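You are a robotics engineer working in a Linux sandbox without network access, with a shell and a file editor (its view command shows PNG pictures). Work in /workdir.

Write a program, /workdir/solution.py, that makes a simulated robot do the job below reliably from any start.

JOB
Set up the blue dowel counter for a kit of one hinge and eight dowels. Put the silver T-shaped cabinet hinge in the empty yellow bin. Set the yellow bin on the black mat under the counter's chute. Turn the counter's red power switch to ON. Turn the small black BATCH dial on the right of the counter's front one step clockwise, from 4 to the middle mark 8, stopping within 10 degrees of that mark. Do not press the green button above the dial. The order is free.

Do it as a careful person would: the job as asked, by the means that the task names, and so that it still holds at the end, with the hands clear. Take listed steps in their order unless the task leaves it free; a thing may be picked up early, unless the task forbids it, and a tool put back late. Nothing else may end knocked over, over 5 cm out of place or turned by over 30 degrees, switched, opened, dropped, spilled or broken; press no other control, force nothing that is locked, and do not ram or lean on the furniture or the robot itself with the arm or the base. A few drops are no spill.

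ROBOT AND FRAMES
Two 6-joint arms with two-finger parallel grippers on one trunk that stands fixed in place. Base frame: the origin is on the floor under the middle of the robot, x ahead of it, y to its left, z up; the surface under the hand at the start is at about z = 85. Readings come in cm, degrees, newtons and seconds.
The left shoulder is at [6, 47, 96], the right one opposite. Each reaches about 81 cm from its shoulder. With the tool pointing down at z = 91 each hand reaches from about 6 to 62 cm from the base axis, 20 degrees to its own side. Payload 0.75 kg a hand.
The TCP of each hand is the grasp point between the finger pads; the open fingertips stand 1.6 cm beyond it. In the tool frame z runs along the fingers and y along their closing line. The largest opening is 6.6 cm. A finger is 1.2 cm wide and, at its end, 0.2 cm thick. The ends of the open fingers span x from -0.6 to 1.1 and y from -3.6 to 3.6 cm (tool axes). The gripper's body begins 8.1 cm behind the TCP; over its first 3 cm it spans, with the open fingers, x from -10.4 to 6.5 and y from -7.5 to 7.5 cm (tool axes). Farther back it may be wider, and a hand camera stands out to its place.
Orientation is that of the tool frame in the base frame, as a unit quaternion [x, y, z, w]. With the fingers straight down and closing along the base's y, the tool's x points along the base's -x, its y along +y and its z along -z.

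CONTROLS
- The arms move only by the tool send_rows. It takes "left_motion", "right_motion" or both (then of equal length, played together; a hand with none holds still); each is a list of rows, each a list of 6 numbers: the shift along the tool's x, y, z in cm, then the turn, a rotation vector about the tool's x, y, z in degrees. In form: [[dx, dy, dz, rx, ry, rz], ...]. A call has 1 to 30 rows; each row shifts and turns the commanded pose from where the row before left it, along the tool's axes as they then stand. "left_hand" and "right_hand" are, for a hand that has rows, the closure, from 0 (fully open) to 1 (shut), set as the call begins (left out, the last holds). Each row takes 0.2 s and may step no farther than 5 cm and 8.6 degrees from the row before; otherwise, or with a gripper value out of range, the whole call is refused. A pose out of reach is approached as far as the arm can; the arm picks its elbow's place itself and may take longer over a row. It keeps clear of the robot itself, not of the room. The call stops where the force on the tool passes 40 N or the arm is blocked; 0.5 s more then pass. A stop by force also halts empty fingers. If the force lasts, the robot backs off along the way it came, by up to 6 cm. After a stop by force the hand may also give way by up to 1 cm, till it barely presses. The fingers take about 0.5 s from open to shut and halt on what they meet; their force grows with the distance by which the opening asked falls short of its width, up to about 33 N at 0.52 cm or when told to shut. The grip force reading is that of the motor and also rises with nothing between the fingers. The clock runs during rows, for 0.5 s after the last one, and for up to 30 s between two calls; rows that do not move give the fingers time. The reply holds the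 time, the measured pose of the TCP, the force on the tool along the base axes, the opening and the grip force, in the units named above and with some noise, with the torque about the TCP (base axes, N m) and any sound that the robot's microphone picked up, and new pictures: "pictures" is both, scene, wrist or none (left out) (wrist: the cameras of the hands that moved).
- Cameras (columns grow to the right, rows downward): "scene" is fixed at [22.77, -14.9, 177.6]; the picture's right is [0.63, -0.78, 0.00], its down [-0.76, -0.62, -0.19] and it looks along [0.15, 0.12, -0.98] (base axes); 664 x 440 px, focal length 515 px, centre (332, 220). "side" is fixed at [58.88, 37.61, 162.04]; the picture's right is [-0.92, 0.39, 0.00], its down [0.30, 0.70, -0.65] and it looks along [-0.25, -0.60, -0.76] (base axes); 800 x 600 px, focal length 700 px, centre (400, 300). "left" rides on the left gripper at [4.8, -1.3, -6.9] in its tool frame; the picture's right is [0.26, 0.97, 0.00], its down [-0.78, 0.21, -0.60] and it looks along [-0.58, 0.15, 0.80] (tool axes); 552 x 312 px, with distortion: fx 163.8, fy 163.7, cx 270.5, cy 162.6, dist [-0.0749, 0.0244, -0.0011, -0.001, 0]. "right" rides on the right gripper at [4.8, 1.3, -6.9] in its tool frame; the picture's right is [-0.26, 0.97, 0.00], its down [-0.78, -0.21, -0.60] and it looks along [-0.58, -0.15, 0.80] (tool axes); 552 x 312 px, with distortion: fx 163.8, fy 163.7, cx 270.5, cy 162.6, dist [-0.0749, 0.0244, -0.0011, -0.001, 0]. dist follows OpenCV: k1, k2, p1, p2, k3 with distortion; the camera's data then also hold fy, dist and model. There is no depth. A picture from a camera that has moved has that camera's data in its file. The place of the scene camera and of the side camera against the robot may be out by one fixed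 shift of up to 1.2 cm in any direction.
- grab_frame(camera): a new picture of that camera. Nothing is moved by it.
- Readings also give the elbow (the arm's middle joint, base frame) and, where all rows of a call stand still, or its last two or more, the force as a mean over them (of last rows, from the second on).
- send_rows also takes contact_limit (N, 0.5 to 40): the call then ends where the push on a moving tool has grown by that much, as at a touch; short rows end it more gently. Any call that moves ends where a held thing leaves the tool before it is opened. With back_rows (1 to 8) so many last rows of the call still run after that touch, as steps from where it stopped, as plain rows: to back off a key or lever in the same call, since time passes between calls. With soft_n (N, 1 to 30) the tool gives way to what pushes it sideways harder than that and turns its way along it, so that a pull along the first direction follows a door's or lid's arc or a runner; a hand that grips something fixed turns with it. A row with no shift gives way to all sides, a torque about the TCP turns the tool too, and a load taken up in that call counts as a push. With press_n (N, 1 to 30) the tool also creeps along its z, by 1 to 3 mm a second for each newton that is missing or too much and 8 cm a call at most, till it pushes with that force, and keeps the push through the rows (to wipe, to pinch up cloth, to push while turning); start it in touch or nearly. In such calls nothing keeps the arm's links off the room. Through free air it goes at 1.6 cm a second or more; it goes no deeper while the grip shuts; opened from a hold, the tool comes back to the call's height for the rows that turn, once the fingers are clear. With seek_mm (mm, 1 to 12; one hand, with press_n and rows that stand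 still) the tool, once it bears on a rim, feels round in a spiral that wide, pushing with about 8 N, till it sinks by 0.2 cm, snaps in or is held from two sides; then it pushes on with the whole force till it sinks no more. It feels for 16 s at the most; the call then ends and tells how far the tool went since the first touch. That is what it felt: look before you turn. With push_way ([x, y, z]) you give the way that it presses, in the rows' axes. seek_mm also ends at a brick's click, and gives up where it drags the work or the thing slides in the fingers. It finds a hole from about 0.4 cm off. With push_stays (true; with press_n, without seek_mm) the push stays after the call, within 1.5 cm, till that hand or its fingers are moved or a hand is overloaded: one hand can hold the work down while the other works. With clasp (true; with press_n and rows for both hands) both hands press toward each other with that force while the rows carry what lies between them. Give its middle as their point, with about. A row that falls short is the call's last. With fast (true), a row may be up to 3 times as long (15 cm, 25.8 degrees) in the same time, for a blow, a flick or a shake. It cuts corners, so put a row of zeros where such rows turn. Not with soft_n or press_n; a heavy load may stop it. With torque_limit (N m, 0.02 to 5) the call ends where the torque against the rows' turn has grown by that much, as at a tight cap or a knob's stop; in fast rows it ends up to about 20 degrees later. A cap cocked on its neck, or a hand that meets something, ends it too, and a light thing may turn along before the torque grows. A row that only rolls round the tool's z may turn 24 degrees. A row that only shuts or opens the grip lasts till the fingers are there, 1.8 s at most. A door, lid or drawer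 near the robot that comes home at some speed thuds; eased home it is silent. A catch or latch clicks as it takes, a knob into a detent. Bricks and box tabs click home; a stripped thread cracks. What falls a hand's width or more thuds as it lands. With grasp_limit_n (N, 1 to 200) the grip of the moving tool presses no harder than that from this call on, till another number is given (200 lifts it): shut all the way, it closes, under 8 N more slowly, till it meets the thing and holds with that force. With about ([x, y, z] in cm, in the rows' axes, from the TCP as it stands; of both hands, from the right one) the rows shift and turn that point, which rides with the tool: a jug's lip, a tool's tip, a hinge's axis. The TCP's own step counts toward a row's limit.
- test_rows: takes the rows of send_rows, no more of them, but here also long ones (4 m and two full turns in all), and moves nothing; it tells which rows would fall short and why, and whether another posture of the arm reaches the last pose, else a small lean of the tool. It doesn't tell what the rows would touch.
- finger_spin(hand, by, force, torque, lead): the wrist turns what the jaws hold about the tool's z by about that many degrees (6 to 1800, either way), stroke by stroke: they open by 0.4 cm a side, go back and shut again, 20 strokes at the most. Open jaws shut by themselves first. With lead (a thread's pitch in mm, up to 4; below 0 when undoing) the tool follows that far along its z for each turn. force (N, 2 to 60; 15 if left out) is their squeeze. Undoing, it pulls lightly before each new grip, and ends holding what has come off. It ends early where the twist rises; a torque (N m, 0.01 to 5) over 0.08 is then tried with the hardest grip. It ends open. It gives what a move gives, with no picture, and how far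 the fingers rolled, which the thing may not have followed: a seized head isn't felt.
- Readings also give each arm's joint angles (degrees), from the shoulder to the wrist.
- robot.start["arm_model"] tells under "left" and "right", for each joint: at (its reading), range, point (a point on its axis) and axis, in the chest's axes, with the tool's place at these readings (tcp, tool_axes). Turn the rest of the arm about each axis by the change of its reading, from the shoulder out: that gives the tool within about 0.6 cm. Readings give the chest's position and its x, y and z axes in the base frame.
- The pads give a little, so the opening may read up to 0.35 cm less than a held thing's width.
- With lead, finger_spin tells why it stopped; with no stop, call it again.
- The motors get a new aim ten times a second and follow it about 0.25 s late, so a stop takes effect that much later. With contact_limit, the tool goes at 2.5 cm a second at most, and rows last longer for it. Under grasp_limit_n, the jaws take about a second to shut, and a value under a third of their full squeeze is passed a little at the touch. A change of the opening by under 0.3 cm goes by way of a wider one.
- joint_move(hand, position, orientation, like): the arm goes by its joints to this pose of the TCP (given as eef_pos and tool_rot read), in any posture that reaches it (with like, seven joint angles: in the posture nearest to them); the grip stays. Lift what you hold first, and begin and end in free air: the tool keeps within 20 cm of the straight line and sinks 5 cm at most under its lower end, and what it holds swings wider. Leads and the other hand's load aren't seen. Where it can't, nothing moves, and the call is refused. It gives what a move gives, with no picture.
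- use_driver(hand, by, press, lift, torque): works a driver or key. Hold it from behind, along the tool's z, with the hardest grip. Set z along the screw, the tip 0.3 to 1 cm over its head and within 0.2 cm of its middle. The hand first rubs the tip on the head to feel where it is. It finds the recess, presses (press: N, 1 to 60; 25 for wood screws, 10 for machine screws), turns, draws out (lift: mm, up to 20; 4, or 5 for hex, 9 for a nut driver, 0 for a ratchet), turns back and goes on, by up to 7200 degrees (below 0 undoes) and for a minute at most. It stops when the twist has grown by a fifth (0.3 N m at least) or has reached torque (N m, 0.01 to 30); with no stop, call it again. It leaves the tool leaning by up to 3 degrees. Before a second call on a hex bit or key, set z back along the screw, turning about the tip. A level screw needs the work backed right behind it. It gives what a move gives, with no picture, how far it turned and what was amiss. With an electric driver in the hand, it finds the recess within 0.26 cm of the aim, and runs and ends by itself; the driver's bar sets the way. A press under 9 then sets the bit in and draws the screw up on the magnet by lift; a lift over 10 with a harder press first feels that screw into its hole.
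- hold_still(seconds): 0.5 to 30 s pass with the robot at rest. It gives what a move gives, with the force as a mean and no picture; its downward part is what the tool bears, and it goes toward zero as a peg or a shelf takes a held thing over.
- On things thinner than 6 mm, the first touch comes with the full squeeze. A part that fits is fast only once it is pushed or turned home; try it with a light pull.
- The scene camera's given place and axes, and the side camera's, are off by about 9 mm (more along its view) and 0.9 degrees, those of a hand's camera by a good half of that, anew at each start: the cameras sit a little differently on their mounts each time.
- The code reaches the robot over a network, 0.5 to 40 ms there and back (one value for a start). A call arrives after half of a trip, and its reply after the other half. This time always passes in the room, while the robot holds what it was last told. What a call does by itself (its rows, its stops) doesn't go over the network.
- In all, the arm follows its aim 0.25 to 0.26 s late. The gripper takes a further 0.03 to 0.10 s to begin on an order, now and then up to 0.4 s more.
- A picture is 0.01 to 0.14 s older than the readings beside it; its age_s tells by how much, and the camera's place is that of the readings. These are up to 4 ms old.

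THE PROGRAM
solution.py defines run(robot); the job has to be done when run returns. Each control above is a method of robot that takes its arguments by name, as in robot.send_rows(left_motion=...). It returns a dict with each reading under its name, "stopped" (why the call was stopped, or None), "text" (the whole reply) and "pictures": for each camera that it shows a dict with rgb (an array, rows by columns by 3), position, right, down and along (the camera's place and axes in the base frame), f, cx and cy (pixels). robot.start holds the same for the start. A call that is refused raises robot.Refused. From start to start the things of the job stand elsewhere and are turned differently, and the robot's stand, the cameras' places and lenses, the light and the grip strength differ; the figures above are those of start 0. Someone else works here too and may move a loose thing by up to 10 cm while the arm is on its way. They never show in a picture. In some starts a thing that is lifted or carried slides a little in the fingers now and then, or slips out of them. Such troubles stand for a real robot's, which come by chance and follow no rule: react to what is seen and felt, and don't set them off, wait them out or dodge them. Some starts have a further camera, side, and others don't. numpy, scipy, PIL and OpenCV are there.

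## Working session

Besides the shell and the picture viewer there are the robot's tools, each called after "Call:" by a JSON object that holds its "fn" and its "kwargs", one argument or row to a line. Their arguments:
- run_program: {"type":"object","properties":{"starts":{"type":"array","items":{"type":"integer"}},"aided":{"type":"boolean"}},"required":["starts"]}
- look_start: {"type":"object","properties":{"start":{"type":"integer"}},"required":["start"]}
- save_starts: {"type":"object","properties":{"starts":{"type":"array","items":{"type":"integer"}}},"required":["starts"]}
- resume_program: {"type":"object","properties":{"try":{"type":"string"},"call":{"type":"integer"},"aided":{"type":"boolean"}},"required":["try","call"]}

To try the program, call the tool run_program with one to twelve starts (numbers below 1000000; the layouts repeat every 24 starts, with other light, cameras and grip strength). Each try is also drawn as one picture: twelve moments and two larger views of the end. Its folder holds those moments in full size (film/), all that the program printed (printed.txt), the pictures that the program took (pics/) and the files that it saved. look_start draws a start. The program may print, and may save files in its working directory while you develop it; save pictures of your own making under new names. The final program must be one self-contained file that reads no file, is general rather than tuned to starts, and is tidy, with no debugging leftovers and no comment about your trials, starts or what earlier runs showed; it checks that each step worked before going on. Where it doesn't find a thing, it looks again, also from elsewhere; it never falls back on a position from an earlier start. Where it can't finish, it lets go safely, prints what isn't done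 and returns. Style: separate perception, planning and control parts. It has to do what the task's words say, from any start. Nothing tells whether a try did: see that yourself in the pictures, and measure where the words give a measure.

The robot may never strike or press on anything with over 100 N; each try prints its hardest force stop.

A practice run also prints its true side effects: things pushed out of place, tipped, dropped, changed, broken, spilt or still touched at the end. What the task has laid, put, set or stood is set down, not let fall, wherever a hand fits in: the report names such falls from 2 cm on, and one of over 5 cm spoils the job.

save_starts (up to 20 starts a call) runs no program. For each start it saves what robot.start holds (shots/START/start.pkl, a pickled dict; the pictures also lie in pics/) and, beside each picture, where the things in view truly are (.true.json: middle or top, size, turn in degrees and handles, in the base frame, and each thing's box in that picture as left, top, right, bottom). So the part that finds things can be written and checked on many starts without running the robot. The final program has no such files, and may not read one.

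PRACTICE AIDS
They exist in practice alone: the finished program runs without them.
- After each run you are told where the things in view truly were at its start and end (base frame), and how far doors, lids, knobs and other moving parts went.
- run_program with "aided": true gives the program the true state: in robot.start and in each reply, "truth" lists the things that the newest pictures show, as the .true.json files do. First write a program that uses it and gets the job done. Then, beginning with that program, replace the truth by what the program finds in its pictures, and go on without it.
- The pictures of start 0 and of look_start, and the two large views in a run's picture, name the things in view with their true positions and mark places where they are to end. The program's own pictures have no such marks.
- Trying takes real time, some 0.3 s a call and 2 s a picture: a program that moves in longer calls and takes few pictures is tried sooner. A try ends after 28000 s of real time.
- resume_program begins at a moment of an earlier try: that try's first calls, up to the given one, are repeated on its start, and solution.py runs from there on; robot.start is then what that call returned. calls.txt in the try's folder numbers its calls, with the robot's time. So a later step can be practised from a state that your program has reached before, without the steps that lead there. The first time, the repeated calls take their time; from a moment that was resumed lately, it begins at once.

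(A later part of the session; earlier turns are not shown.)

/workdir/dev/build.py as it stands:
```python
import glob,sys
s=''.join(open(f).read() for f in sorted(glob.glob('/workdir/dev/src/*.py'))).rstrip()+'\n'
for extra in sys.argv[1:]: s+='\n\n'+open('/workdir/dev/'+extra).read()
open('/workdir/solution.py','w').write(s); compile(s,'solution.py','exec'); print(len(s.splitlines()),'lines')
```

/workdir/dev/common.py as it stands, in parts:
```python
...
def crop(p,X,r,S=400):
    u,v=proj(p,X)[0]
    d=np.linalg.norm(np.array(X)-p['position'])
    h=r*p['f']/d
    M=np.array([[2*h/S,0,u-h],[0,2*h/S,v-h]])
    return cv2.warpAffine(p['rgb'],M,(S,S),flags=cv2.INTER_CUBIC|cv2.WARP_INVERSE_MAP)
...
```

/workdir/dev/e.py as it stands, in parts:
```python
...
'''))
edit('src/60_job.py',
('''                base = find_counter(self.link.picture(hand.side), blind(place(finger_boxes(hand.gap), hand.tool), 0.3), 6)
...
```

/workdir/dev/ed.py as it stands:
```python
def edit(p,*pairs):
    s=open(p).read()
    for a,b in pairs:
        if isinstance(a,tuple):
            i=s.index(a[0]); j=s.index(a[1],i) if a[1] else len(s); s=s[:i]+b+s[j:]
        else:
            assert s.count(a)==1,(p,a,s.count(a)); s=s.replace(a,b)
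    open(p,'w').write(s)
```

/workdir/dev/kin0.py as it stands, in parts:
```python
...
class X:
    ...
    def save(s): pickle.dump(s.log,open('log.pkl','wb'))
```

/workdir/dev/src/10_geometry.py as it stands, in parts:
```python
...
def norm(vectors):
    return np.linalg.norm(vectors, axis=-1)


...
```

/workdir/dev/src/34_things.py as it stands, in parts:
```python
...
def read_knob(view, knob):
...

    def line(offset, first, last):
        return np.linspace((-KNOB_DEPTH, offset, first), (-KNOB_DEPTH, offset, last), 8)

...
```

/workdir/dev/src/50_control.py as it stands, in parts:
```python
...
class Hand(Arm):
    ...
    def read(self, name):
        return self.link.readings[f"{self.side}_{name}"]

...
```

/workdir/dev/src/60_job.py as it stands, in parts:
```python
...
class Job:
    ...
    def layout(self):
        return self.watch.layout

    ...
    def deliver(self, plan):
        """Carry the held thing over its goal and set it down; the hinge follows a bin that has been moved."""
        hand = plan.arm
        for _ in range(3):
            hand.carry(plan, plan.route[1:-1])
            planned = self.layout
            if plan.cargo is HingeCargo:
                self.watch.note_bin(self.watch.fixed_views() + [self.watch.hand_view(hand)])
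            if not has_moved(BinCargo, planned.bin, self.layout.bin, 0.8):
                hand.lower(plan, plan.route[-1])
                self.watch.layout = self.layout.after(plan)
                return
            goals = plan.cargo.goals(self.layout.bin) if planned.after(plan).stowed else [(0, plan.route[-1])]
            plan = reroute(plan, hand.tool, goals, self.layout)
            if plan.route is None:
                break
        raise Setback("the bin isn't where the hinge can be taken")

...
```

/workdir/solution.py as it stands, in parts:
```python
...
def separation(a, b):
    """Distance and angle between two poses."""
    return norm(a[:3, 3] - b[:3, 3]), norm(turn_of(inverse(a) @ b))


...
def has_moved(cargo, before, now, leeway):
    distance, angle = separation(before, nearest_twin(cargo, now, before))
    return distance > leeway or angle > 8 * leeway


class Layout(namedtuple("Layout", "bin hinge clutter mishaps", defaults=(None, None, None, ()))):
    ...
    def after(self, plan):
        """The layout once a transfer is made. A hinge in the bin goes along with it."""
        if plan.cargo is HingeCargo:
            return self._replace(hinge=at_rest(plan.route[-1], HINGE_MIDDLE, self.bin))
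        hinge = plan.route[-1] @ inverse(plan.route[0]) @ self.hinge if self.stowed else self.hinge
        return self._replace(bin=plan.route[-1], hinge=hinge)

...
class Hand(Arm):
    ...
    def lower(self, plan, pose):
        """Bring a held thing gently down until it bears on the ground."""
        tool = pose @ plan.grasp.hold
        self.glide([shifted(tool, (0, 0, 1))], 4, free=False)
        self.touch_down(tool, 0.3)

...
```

View /tmp/k255.png

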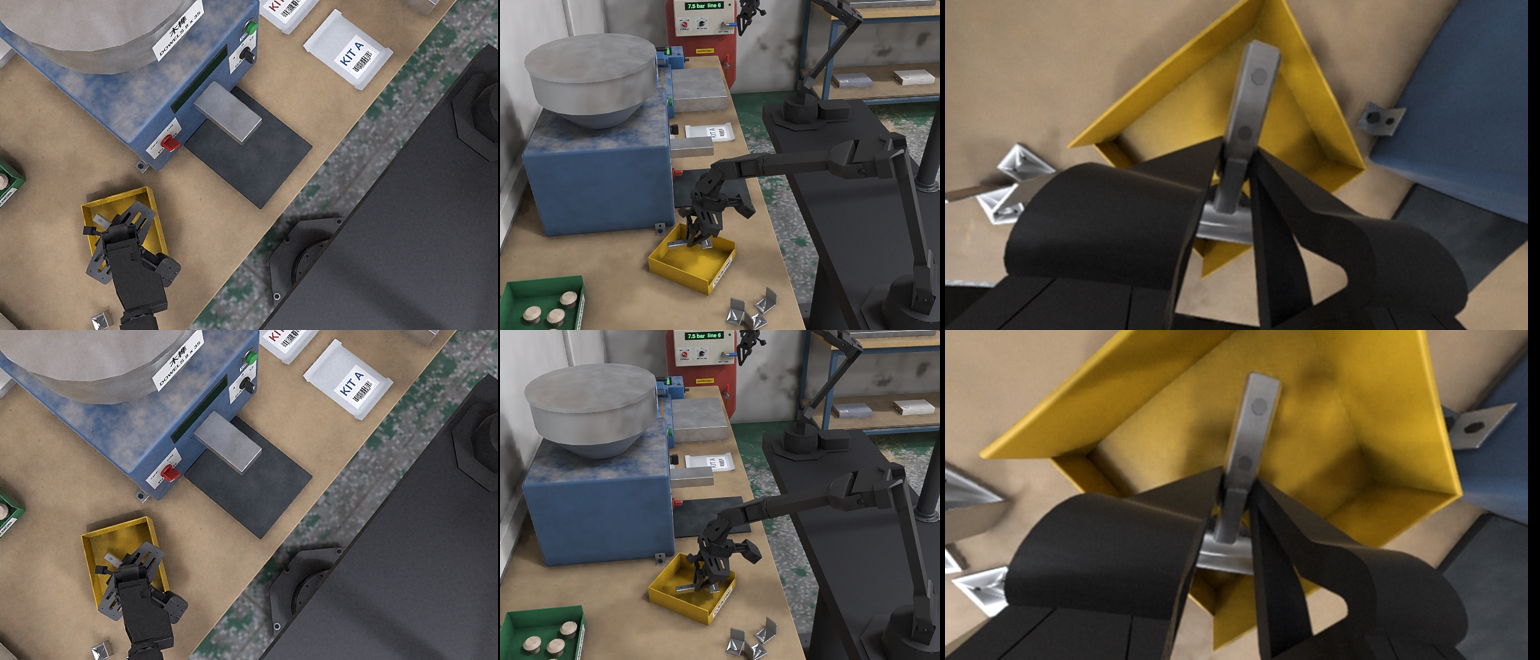

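Call:
{"fn": "run_program", "kwargs": {
  "starts": [255,263],
  "aided": true
}}

```text
start 255: the program ran to its end; ended at 248 s after 182 calls; force stops 0; side effects: none; picture: runs/021_start255/film.png
truly, at the start (base frame, cm): cup hinge middle [37.1, -8.0, 86.5], turned -35.0 degrees; counting bin middle [52.0, 25.8, 87.5], turned -124.0 degrees; dowel counter mat top [44.8, -5.0, 85.8], turned -90.0 degrees; dowel counter power switch middle [54.5, 6.5, 99.0], turned to 0.0 degrees (shut 0.0, open 90.0); dowel counter batch dial middle [54.5, -16.5, 99.0], turned to 0.0 degrees (shut 0.0, open 120.0); cup hinge cup middle [32.8, -5.0, 86.5], turned to -0.0 degrees (shut 0.0, open 100.0); dowel counter count button middle [54.8, -18.0, 107.5], slid to -0.0 (shut 0.0, open 0.5); angle bracket middle [37.2, 40.0, 86.8], turned -147.0 degrees; angle bracket middle [44.2, 42.3, 86.8], turned -115.0 degrees; angle bracket middle [39.9, 44.1, 86.8], turned 25.0 degrees; kit a bag middle [41.8, -37.0, 85.2]
truly, at the end (base frame, cm): cup hinge middle [46.0, -3.7, 87.0], turned 39.0 degrees; counting bin middle [44.3, -5.1, 88.3], turned -90.0 degrees; dowel counter mat top [44.8, -5.0, 85.8], turned -90.0 degrees; dowel counter power switch middle [54.5, 6.5, 99.0], turned to 90.0 degrees (shut 0.0, open 90.0); dowel counter batch dial middle [54.5, -16.5, 99.0], turned to 60.1 degrees (shut 0.0, open 120.0); angle bracket middle [39.9, 44.1, 86.8], turned 25.0 degrees; angle bracket middle [37.2, 40.0, 86.8], turned -147.0 degrees; sealer arm middle [57.8, -68.8, 102.6], turned to -0.0 degrees (shut 0.0, open 24.0); angle bracket middle [44.2, 42.3, 86.8], turned -115.0 degrees; kit a bag middle [41.8, -37.0, 85.2]
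truly, parts that move: dowel counter power switch turns from 0 (shut) to 90 (open) degrees: 0 at the start, 0 to 90 on the way, 90 at the end; dowel counter batch dial turns from 0 (shut) to 120 (open) degrees: 0 at the start, 0 to 60.1 on the way, 60.1 at the end; cup hinge cup turns from 0 (shut) to 100 (open) degrees: -0 at the start, -0 to 0.4 on the way, 0.3 at the end; dowel counter count button slides from 0 (shut) to 5 (open) mm: -0 at the start, -0 to -0 on the way, -0 at the end; counting scale article dial turns from 0 (shut) to 120 (open) degrees: 0 at the start, 0 to 0 on the way, 0 at the end; scale pan slides from -3 (shut) to 14 (open) mm: -0 at the start, -0 to -0 on the way, -0 at the end; counting scale tare button slides from 0 (shut) to 5 (open) mm: -0 at the start, -0 to -0 on the way, -0 at the end; sealer arm turns from 0 (shut) to 24 (open) degrees: -0 at the start, -0 to -0 on the way, -0 at the end
Done: turn the batch dial to 8
Done: put the hinge in the bin
Done: set the bin on the mat
Done: turn the power switch on

start 263: the program ran to its end; ended at 324 s after 228 calls; force stops 0; side effects: none; picture: runs/021_start263/film.png
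truly, at the start (base frame, cm): cup hinge middle [47.9, -4.6, 86.5], turned 99.0 degrees; counting bin middle [50.7, 21.1, 87.5], turned 25.0 degrees; dowel counter mat top [49.8, 0.0, 85.8], turned -90.0 degrees; dowel counter power switch middle [59.5, 11.5, 99.0], turned to 0.0 degrees (shut 0.0, open 90.0); dowel counter batch dial middle [59.5, -11.5, 99.0], turned to 0.0 degrees (shut 0.0, open 120.0); cup hinge cup middle [48.8, -9.8, 86.5], turned to -0.0 degrees (shut 0.0, open 100.0); dowel counter count button middle [59.8, -13.0, 107.5], slid to -0.0 (shut 0.0, open 0.5); kit a bag middle [46.8, -32.0, 85.2]; angle bracket middle [42.2, 45.0, 86.8], turned -147.0 degrees
truly, at the end (base frame, cm): cup hinge middle [48.4, 2.0, 87.0], turned 121.0 degrees; counting bin middle [49.5, 0.1, 88.3], turned 90.0 degrees; dowel counter mat top [49.8, 0.0, 85.8], turned -90.0 degrees; dowel counter power switch middle [59.5, 11.5, 99.0], turned to 89.9 degrees (shut 0.0, open 90.0); dowel counter batch dial middle [59.5, -11.5, 99.0], turned to 59.7 degrees (shut 0.0, open 120.0); angle bracket middle [49.2, 47.3, 86.8], turned -115.0 degrees; sealer arm middle [62.8, -63.8, 102.6], turned to -0.0 degrees (shut 0.0, open 24.0); kit a bag middle [46.8, -32.0, 85.2]
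truly, parts that move: dowel counter power switch turns from 0 (shut) to 90 (open) degrees: 0 at the start, 0 to 89.9 on the way, 89.9 at the end; dowel counter batch dial turns from 0 (shut) to 120 (open) degrees: 0 at the start, 0 to 59.7 on the way, 59.7 at the end; cup hinge cup turns from 0 (shut) to 100 (open) degrees: -0 at the start, -0 to 0.4 on the way, 0.2 at the end; dowel counter count button slides from 0 (shut) to 5 (open) mm: -0 at the start, -0 to -0 on the way, -0 at the end; counting scale article dial turns from 0 (shut) to 120 (open) degrees: 0 at the start, 0 to 0 on the way, 0 at the end; counting scale tare button slides from 0 (shut) to 5 (open) mm: -0 at the start, -0 to -0 on the way, -0 at the end; scale pan slides from -3 (shut) to 14 (open) mm: -0 at the start, -0 to -0 on the way, -0 at the end; sealer arm turns from 0 (shut) to 24 (open) degrees: -0 at the start, -0 to -0 on the way, -0 at the end
Done: turn the batch dial to 8
Done: put the hinge in the bin
Done: set the bin on the mat
Done: turn the power switch on
```

```bash
cd /workdir/dev; python build.py; python summ.py 021; grep -E "^  (bin|look|hover|counter|mount|touch)|plan the" /workdir/runs/021_start255/dev.txt | sed -n 1,48p | cut -c1-150; echo; python - <<'E'
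import re,glob,numpy as np
def v(s): return np.array([float(x) for x in s.split()])
J=[]
for f in sorted(glob.glob('/workdir/runs/*/dev.txt')):
    L=open(f).read().splitlines(); last=None; held=False
    for l in L:
        if ' grip 0 ' in l: held=True
        elif ' grip ' in l: held=False
        m=re.match(r'  bin \[[\d, ]*\] \[(.*?)\] (-?\d+) true \[(.*?)\] (-?\d+)',l)
        if m:
            p=v(m[1])[:2]; t=v(m[3])[:2]
            if held and last is not None: J.append((np.linalg.norm(p-last[0]),abs((int(m[2])-last[1]+90)%180-90),np.linalg.norm(p-t),np.linalg.norm(t-last[2]),f.split('/')[3]))
            last=(p,int(m[2]),t)
print(len(J), np.percentile([j[0] for j in J],[50,90,97]).round(2))
for j in sorted(J,key=lambda j:-max(j[0],j[1]/8))[:8]: print('jump %.2f yaw %d err %.2f truly moved %.2f %s'%j)
E
```

```text
1729 lines
== 021_start255 cpu 69.716470831 cams ['scene', 'right', 'left', 'side']
   plans hl6.4 hl7.0 bl7.7 | knobs -56.5 3.5 -46.0 45.0 | gaps 1.04 1.62 0.23 1.07 | touch -0.01 0.11 0.12 0.30
   bin 0.2 0.2 0.2 0.1 > 0.1 0.1 0.1 0.1 0.1 > 0.1 0.2 0.2 | hinge 0.4 0.4 0.4 0.2 > 0.2 0.6 0.4 0.4 > 0.2 0.1 0.1
== 021_start263 cpu 87.502194563 cams ['scene', 'right', 'left', 'side']
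   plans hl4.5 hl4.9  plan the hinge: NONE 1.0s hr13.7 hl4.8 hl4.8 bl1.6 bl8.8 bl1.5 | knobs -58.5 1.0 -46.5 45.0 | gaps 1.05 1.64 1.79 0.23 0.23 1.09 | touch -0.00 0.29 -0.25 0.30 0.06 0.15 0.00 0.30
   bin 0.3 0.3 0.3 0.3 > 0.3 0.3 0.3 0.3 0.3 > 0.3 0.6 0.3 0.2 0.2 > 0.2 0.1 0.3 0.3 > 0.3 0.2 0.2 | hinge 0.2 0.2 0.2 0.4 > 0.4(.56) 0.1 0.1 0.1 > 0.1 0.3 0.3 0.3 > 0.3 0.3 0.3 0.4 > 0.4 0.2 0.2
  counter #2 scene [-54.36   4.25 -85.  ] -0 sup 0.96 n 243
  counter #3 side [-54.14   4.73 -85.  ] 2 sup 0.59 n 139
  bin [4, 5] [-3.65 30.79  0.  ] -34 true [-3.8 30.8  2.5] 146 1.9s
 plan the batch dial ('right', 1.8, -1, array([0., 0., 8.]))
  mount sup 0.83 d [-0.07  0.12 -0.03]
  look #9 r sup 0.95 n 336 surprise 2.01 3.1 ok True left [0.21 0.46] st [-1.6 -0.  -0.  -0.   1.1 -0.1 -0.  -2.3 -0.5  0.6]
  look #10 r sup 0.95 n 407 surprise 0.49 0.7 ok True left [0.21 0.38] st [-1.6  0.2 -0.  -0.1  1.1 -0.  -0.  -2.3 -0.3  0.8]
 plan the batch dial ('right', 1.8, -1, array([0., 0., 8.]))
  look #11 r sup 0.86 n 167 surprise 0.79 2.4 ok True left [0.18 0.68] st [-2.2  0.2  0.  -0.3  0.5 -0.   0.2 -2.4 -1.2  0.3]
  look #12 r sup 0.88 n 143 surprise 0.17 0.6 ok True left [0.06 0.41] st [-2.2  0.2  0.  -0.3  0.4  0.1  0.  -2.4 -1.2  0.1]
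  look #13 r sup 0.81 n 95 surprise 0.19 0.5 ok True left [0.1  0.56] st [-2.2  0.2  0.  -0.3  0.5  0.1  0.  -2.4 -1.2  0.2]
  bin [14, 15] [-3.65 30.79 -0.  ] -34 true [-3.8 30.8  2.5] 146 2.2s
 plan the hinge: the hinge left cost 6.4 at [1.6 0. ] gap 3.8 z [ 0.29 -0.21 -0.93] y [-0.59 -0.81  0.  ] goal [-1.46 31.03  0.4 ] -174 7.3s
  mount sup 0.94 d [-0.16 -0.14  0.03]
  look #19 l sup 0.96 n 335 surprise 2.57 3.8 ok True left [0.25 0.6 ] st [-1.7  0.3 -0.   0.   1.3 -0.2 -0.1 -1.7 -2.1  0.8]
  look #20 l sup 0.95 n 339 surprise 0.32 0.3 ok True left [0.08 0.06] st [-1.7  0.2 -0.   0.   1.3 -0.1 -0.1 -1.7 -2.2  0.8]
 plan the hinge: the hinge left cost 7.0 at [1.6 0. ] gap 3.8 z [ 0.23 -0.29 -0.93] y [-0.58 -0.8   0.1 ] goal [-1.46 31.03  0.4 ] -174 8.1s
  look #23 l sup 1.00 n 34 surprise 0.20 0.5 ok True left [0.04 0.25] st [-1.8  0.1 -0.   0.   1.3 -0.1 -0.1 -1.7 -2.2  0.8]
  bin [21, 22, 23] [-3.65 30.79  0.  ] -34 true [-3.8 30.8  2.5] 146 2.8s
  look #26 l sup 1.00 n 34 surprise 0.18 0.3 ok True left [0.09 0.25] st [-1.8  0.2 -0.1  0.   1.4 -0.1 -0.1 -1.9 -2.2  0.9]
  bin [24, 25, 26] [-3.67 30.8  -0.  ] -34 true [-3.8 30.8  2.5] 146 2.8s
  hover
  look #29 l sup 1.00 n 27 surprise 0.05 0.3 ok True left [0.02 0.26] st [-1.7  0.1 -0.1  0.   1.4 -0.1 -0.1 -1.9 -2.2  0.9]
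  bin [27, 28, 29] [-3.66 30.78 -0.  ] -34 true [-3.8 30.8  2.5] 146 2.8s
  touch -0.01
  look #32 l sup 0.89 n 32 surprise 0.17 0.4 ok True left [0.04 0.31] st [-1.6  0.2 -0.1 -0.   1.5 -0.  -0.2 -2.  -2.   1.2]
  bin [30, 31, 32] [-3.87 30.88 -0.  ] -34 true [-3.8 30.8  2.5] 146 2.5s
  touch 0.11
  bin [33, 34] [-3.67 30.79 -0.  ] -34 true [-3.8 30.8  2.5] 146 2.1s
 plan the bin: the bin left cost 7.7 at [-1.5  6.9] gap 4.2 z [ 0.42 -0.28 -0.87] y [ 0.55  0.83 -0.  ] goal [-11.2   0.    0.8] 0 1.9s
  look #37 l sup 1.00 n 43 surprise 0.40 1.2 ok True left [0.24 1.06] st [-1.8  0.3 -0.1 -0.   1.5 -0.   0.  -2.3 -2.6  1.3]
  bin [35, 36, 37] [-3.66 30.79 -0.  ] 146 true [-3.8 30.8  2.5] 146 2.6s
  look #40 l sup 1.00 n 2  st [-1.8  0.3 -0.1 -0.   1.5 -0.   0.  -2.3 -2.6  1.3]
  bin [38, 39, 40] [-3.67 30.83  0.  ] -34 true [-3.8 30.8  2.5] 146 2.4s
  hover
  look #43 l sup 0.00 n 0  st [-1.8  0.3 -0.1 -0.   1.5 -0.   0.  -2.3 -2.6  1.3]
  bin [41, 42, 43] [-3.66 30.79 -0.  ] -34 true [-3.8 30.8  2.5] 146 2.6s
  touch 0.12
  touch 0.30
  bin [44, 45] [-11.6    0.08   0.8 ] -0 true [-11.5  -0.1   3.3] -180 2.3s
 plan the power switch ('left', 1.9, -1, array([ 0.,  0., -8.]))
  look #46 l sup 0.79 n 126 surprise 0.28 1.6 ok True left [0.22 0.9 ] st [-1.7  0.3 -0.1 -0.1  1.8 -0.1  0.1 -2.5 -2.5  1.7]
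  look #47 l sup 0.88 n 106 surprise 0.12 0.9 ok True left [0.09 0.81] st [-1.6  0.3 -0.1 -0.1  1.8 -0.1  0.1 -2.5 -2.4  1.8]
  look #48 l sup 0.96 n 135 surprise 0.08 0.7 ok True left [0.08 0.62] st [-1.6  0.3 -0.1 -0.1  1.8 -0.1  0.1 -2.5 -2.4  1.8]
  bin [49, 50] [-11.61   0.08   0.8 ] -0 true [-11.5  -0.1   3.3] -180 2.3s

100 [0.08 0.45 1.08]
jump 1.18 yaw 90 err 1.21 truly moved 0.00 011_start66
jump 1.82 yaw 1 err 1.47 truly moved 0.00 011_start66
jump 1.67 yaw 1 err 1.62 truly moved 0.00 011_start87
jump 1.08 yaw 0 err 1.10 truly moved 0.00 008_start54
jump 0.94 yaw 0 err 0.68 truly moved 0.00 011_start87
jump 0.76 yaw 0 err 1.01 truly moved 0.00 008_start51
jump 0.71 yaw 0 err 0.19 truly moved 0.00 008_start56
jump 0.55 yaw 0 err 0.55 truly moved 0.00 021_start263
```

```bash
cd /workdir/dev; python - <<'E'
from ed import edit
edit('src/60_job.py', ("""            if not has_moved(BinCargo, planned.bin, self.layout.bin, 0.8):
                hand.lower(plan, plan.route[-1])
                self.watch.layout = self.layout.after(plan)
""", """            # The hand hides much of the bin here, so only a clear shift counts.
            if separation(planned.bin, self.layout.bin)[0] < 2:
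                hand.lower(plan, plan.route[-1])
                self.watch.layout = planned.after(plan)
"""))
E
sed -i 's/def line(offset, first, last):/def line(offset, inner, outer):/; s/(-KNOB_DEPTH, offset, first), (-KNOB_DEPTH, offset, last)/(-KNOB_DEPTH, offset, inner), (-KNOB_DEPTH, offset, outer)/' src/34_things.py
python build.py; diff solution_v018.py ../solution.py; cd /workdir/runs/020_start263; sed -n 68,80p calls.txt | tr '\n' ';'; echo; sed -n 94,108p calls.txt | tr '\n' ';'; cd pics; python -c "
from PIL import Image
names=['081_right','111_right','158_right']
o=Image.new('RGB',(1380,560))
for i,n in enumerate(names): o.paste(Image.open(n+'.png').resize((460,260)),(i*460,0))
for i,n in enumerate(['065_scene','094_scene','128_scene']): o.paste(Image.open(n+'.png').crop((190,120,420,270)).resize((460,300)),(i*460,260))
o.save('/tmp/k263.png')"
```

```text
1730 lines
684,685c684,685
<     def line(offset, first, last):
<         return np.linspace((-KNOB_DEPTH, offset, first), (-KNOB_DEPTH, offset, last), 8)
---
>     def line(offset, inner, outer):
>         return np.linspace((-KNOB_DEPTH, offset, inner), (-KNOB_DEPTH, offset, outer), 8)
1668c1668,1669
<             if not has_moved(BinCargo, planned.bin, self.layout.bin, 0.8):
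---
>             # The hand hides much of the bin here, so only a clear shift counts.
>             if separation(planned.bin, self.layout.bin)[0] < 2:
1670c1671
<                 self.watch.layout = self.layout.after(plan)
---
>                 self.watch.layout = planned.after(plan)
68 91.1 s grab_frame;69 95.4 s send_rows;70 97.0 s send_rows;71 97.9 s send_rows;72 99.0 s send_rows;73 101.0 s send_rows;74 102.8 s send_rows;75 103.9 s joint_move;76 104.9 s joint_move;77 106.0 s joint_move;78 107.0 s joint_move;79 107.8 s joint_move;80 107.8 s grab_frame;
94 155.5 s grab_frame;95 155.5 s grab_frame;96 160.4 s send_rows;97 161.9 s send_rows;98 162.9 s send_rows;99 166.0 s send_rows;100 169.6 s send_rows;101 170.5 s send_rows;102 172.5 s send_rows;103 174.2 s send_rows;104 175.4 s joint_move;105 176.4 s joint_move;106 177.5 s joint_move;107 178.5 s joint_move;108 179.6 s joint_move;Traceback (most recent call last):
  File "<string>", line 5, in <module>
    for i,n in enumerate(names): o.paste(Image.open(n+'.png').resize((460,260)),(i*460,0))
                                         ~~~~~~~~~~^^^^^^^^^^
    fp = builtins.open(filename, "rb")
FileNotFoundError: [Errno 2] No such file or directory: '081_right.png'
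```

View /tmp/k263.png

```text
The path /tmp/k263.png does not exist. Please provide a valid path.
```

```bash
cp /workdir/solution.py /workdir/dev/solution_v022.py; cd /workdir/runs/020_start263/pics; python -c "
from PIL import Image
names=['080_right','110_right','157_right']
import os
o=Image.new('RGB',(1380,560))
for i,n in enumerate(names):
    n=n if os.path.exists(n+'.png') else n.replace('right','left')
    o.paste(Image.open(n+'.png').resize((460,260)),(i*460,0))
for i,n in enumerate(['065_scene','094_scene','128_scene']): o.paste(Image.open(n+'.png').crop((190,120,420,270)).resize((460,300)),(i*460,260))
o.save('/tmp/k263.png')"
```

```text
(no output)
```

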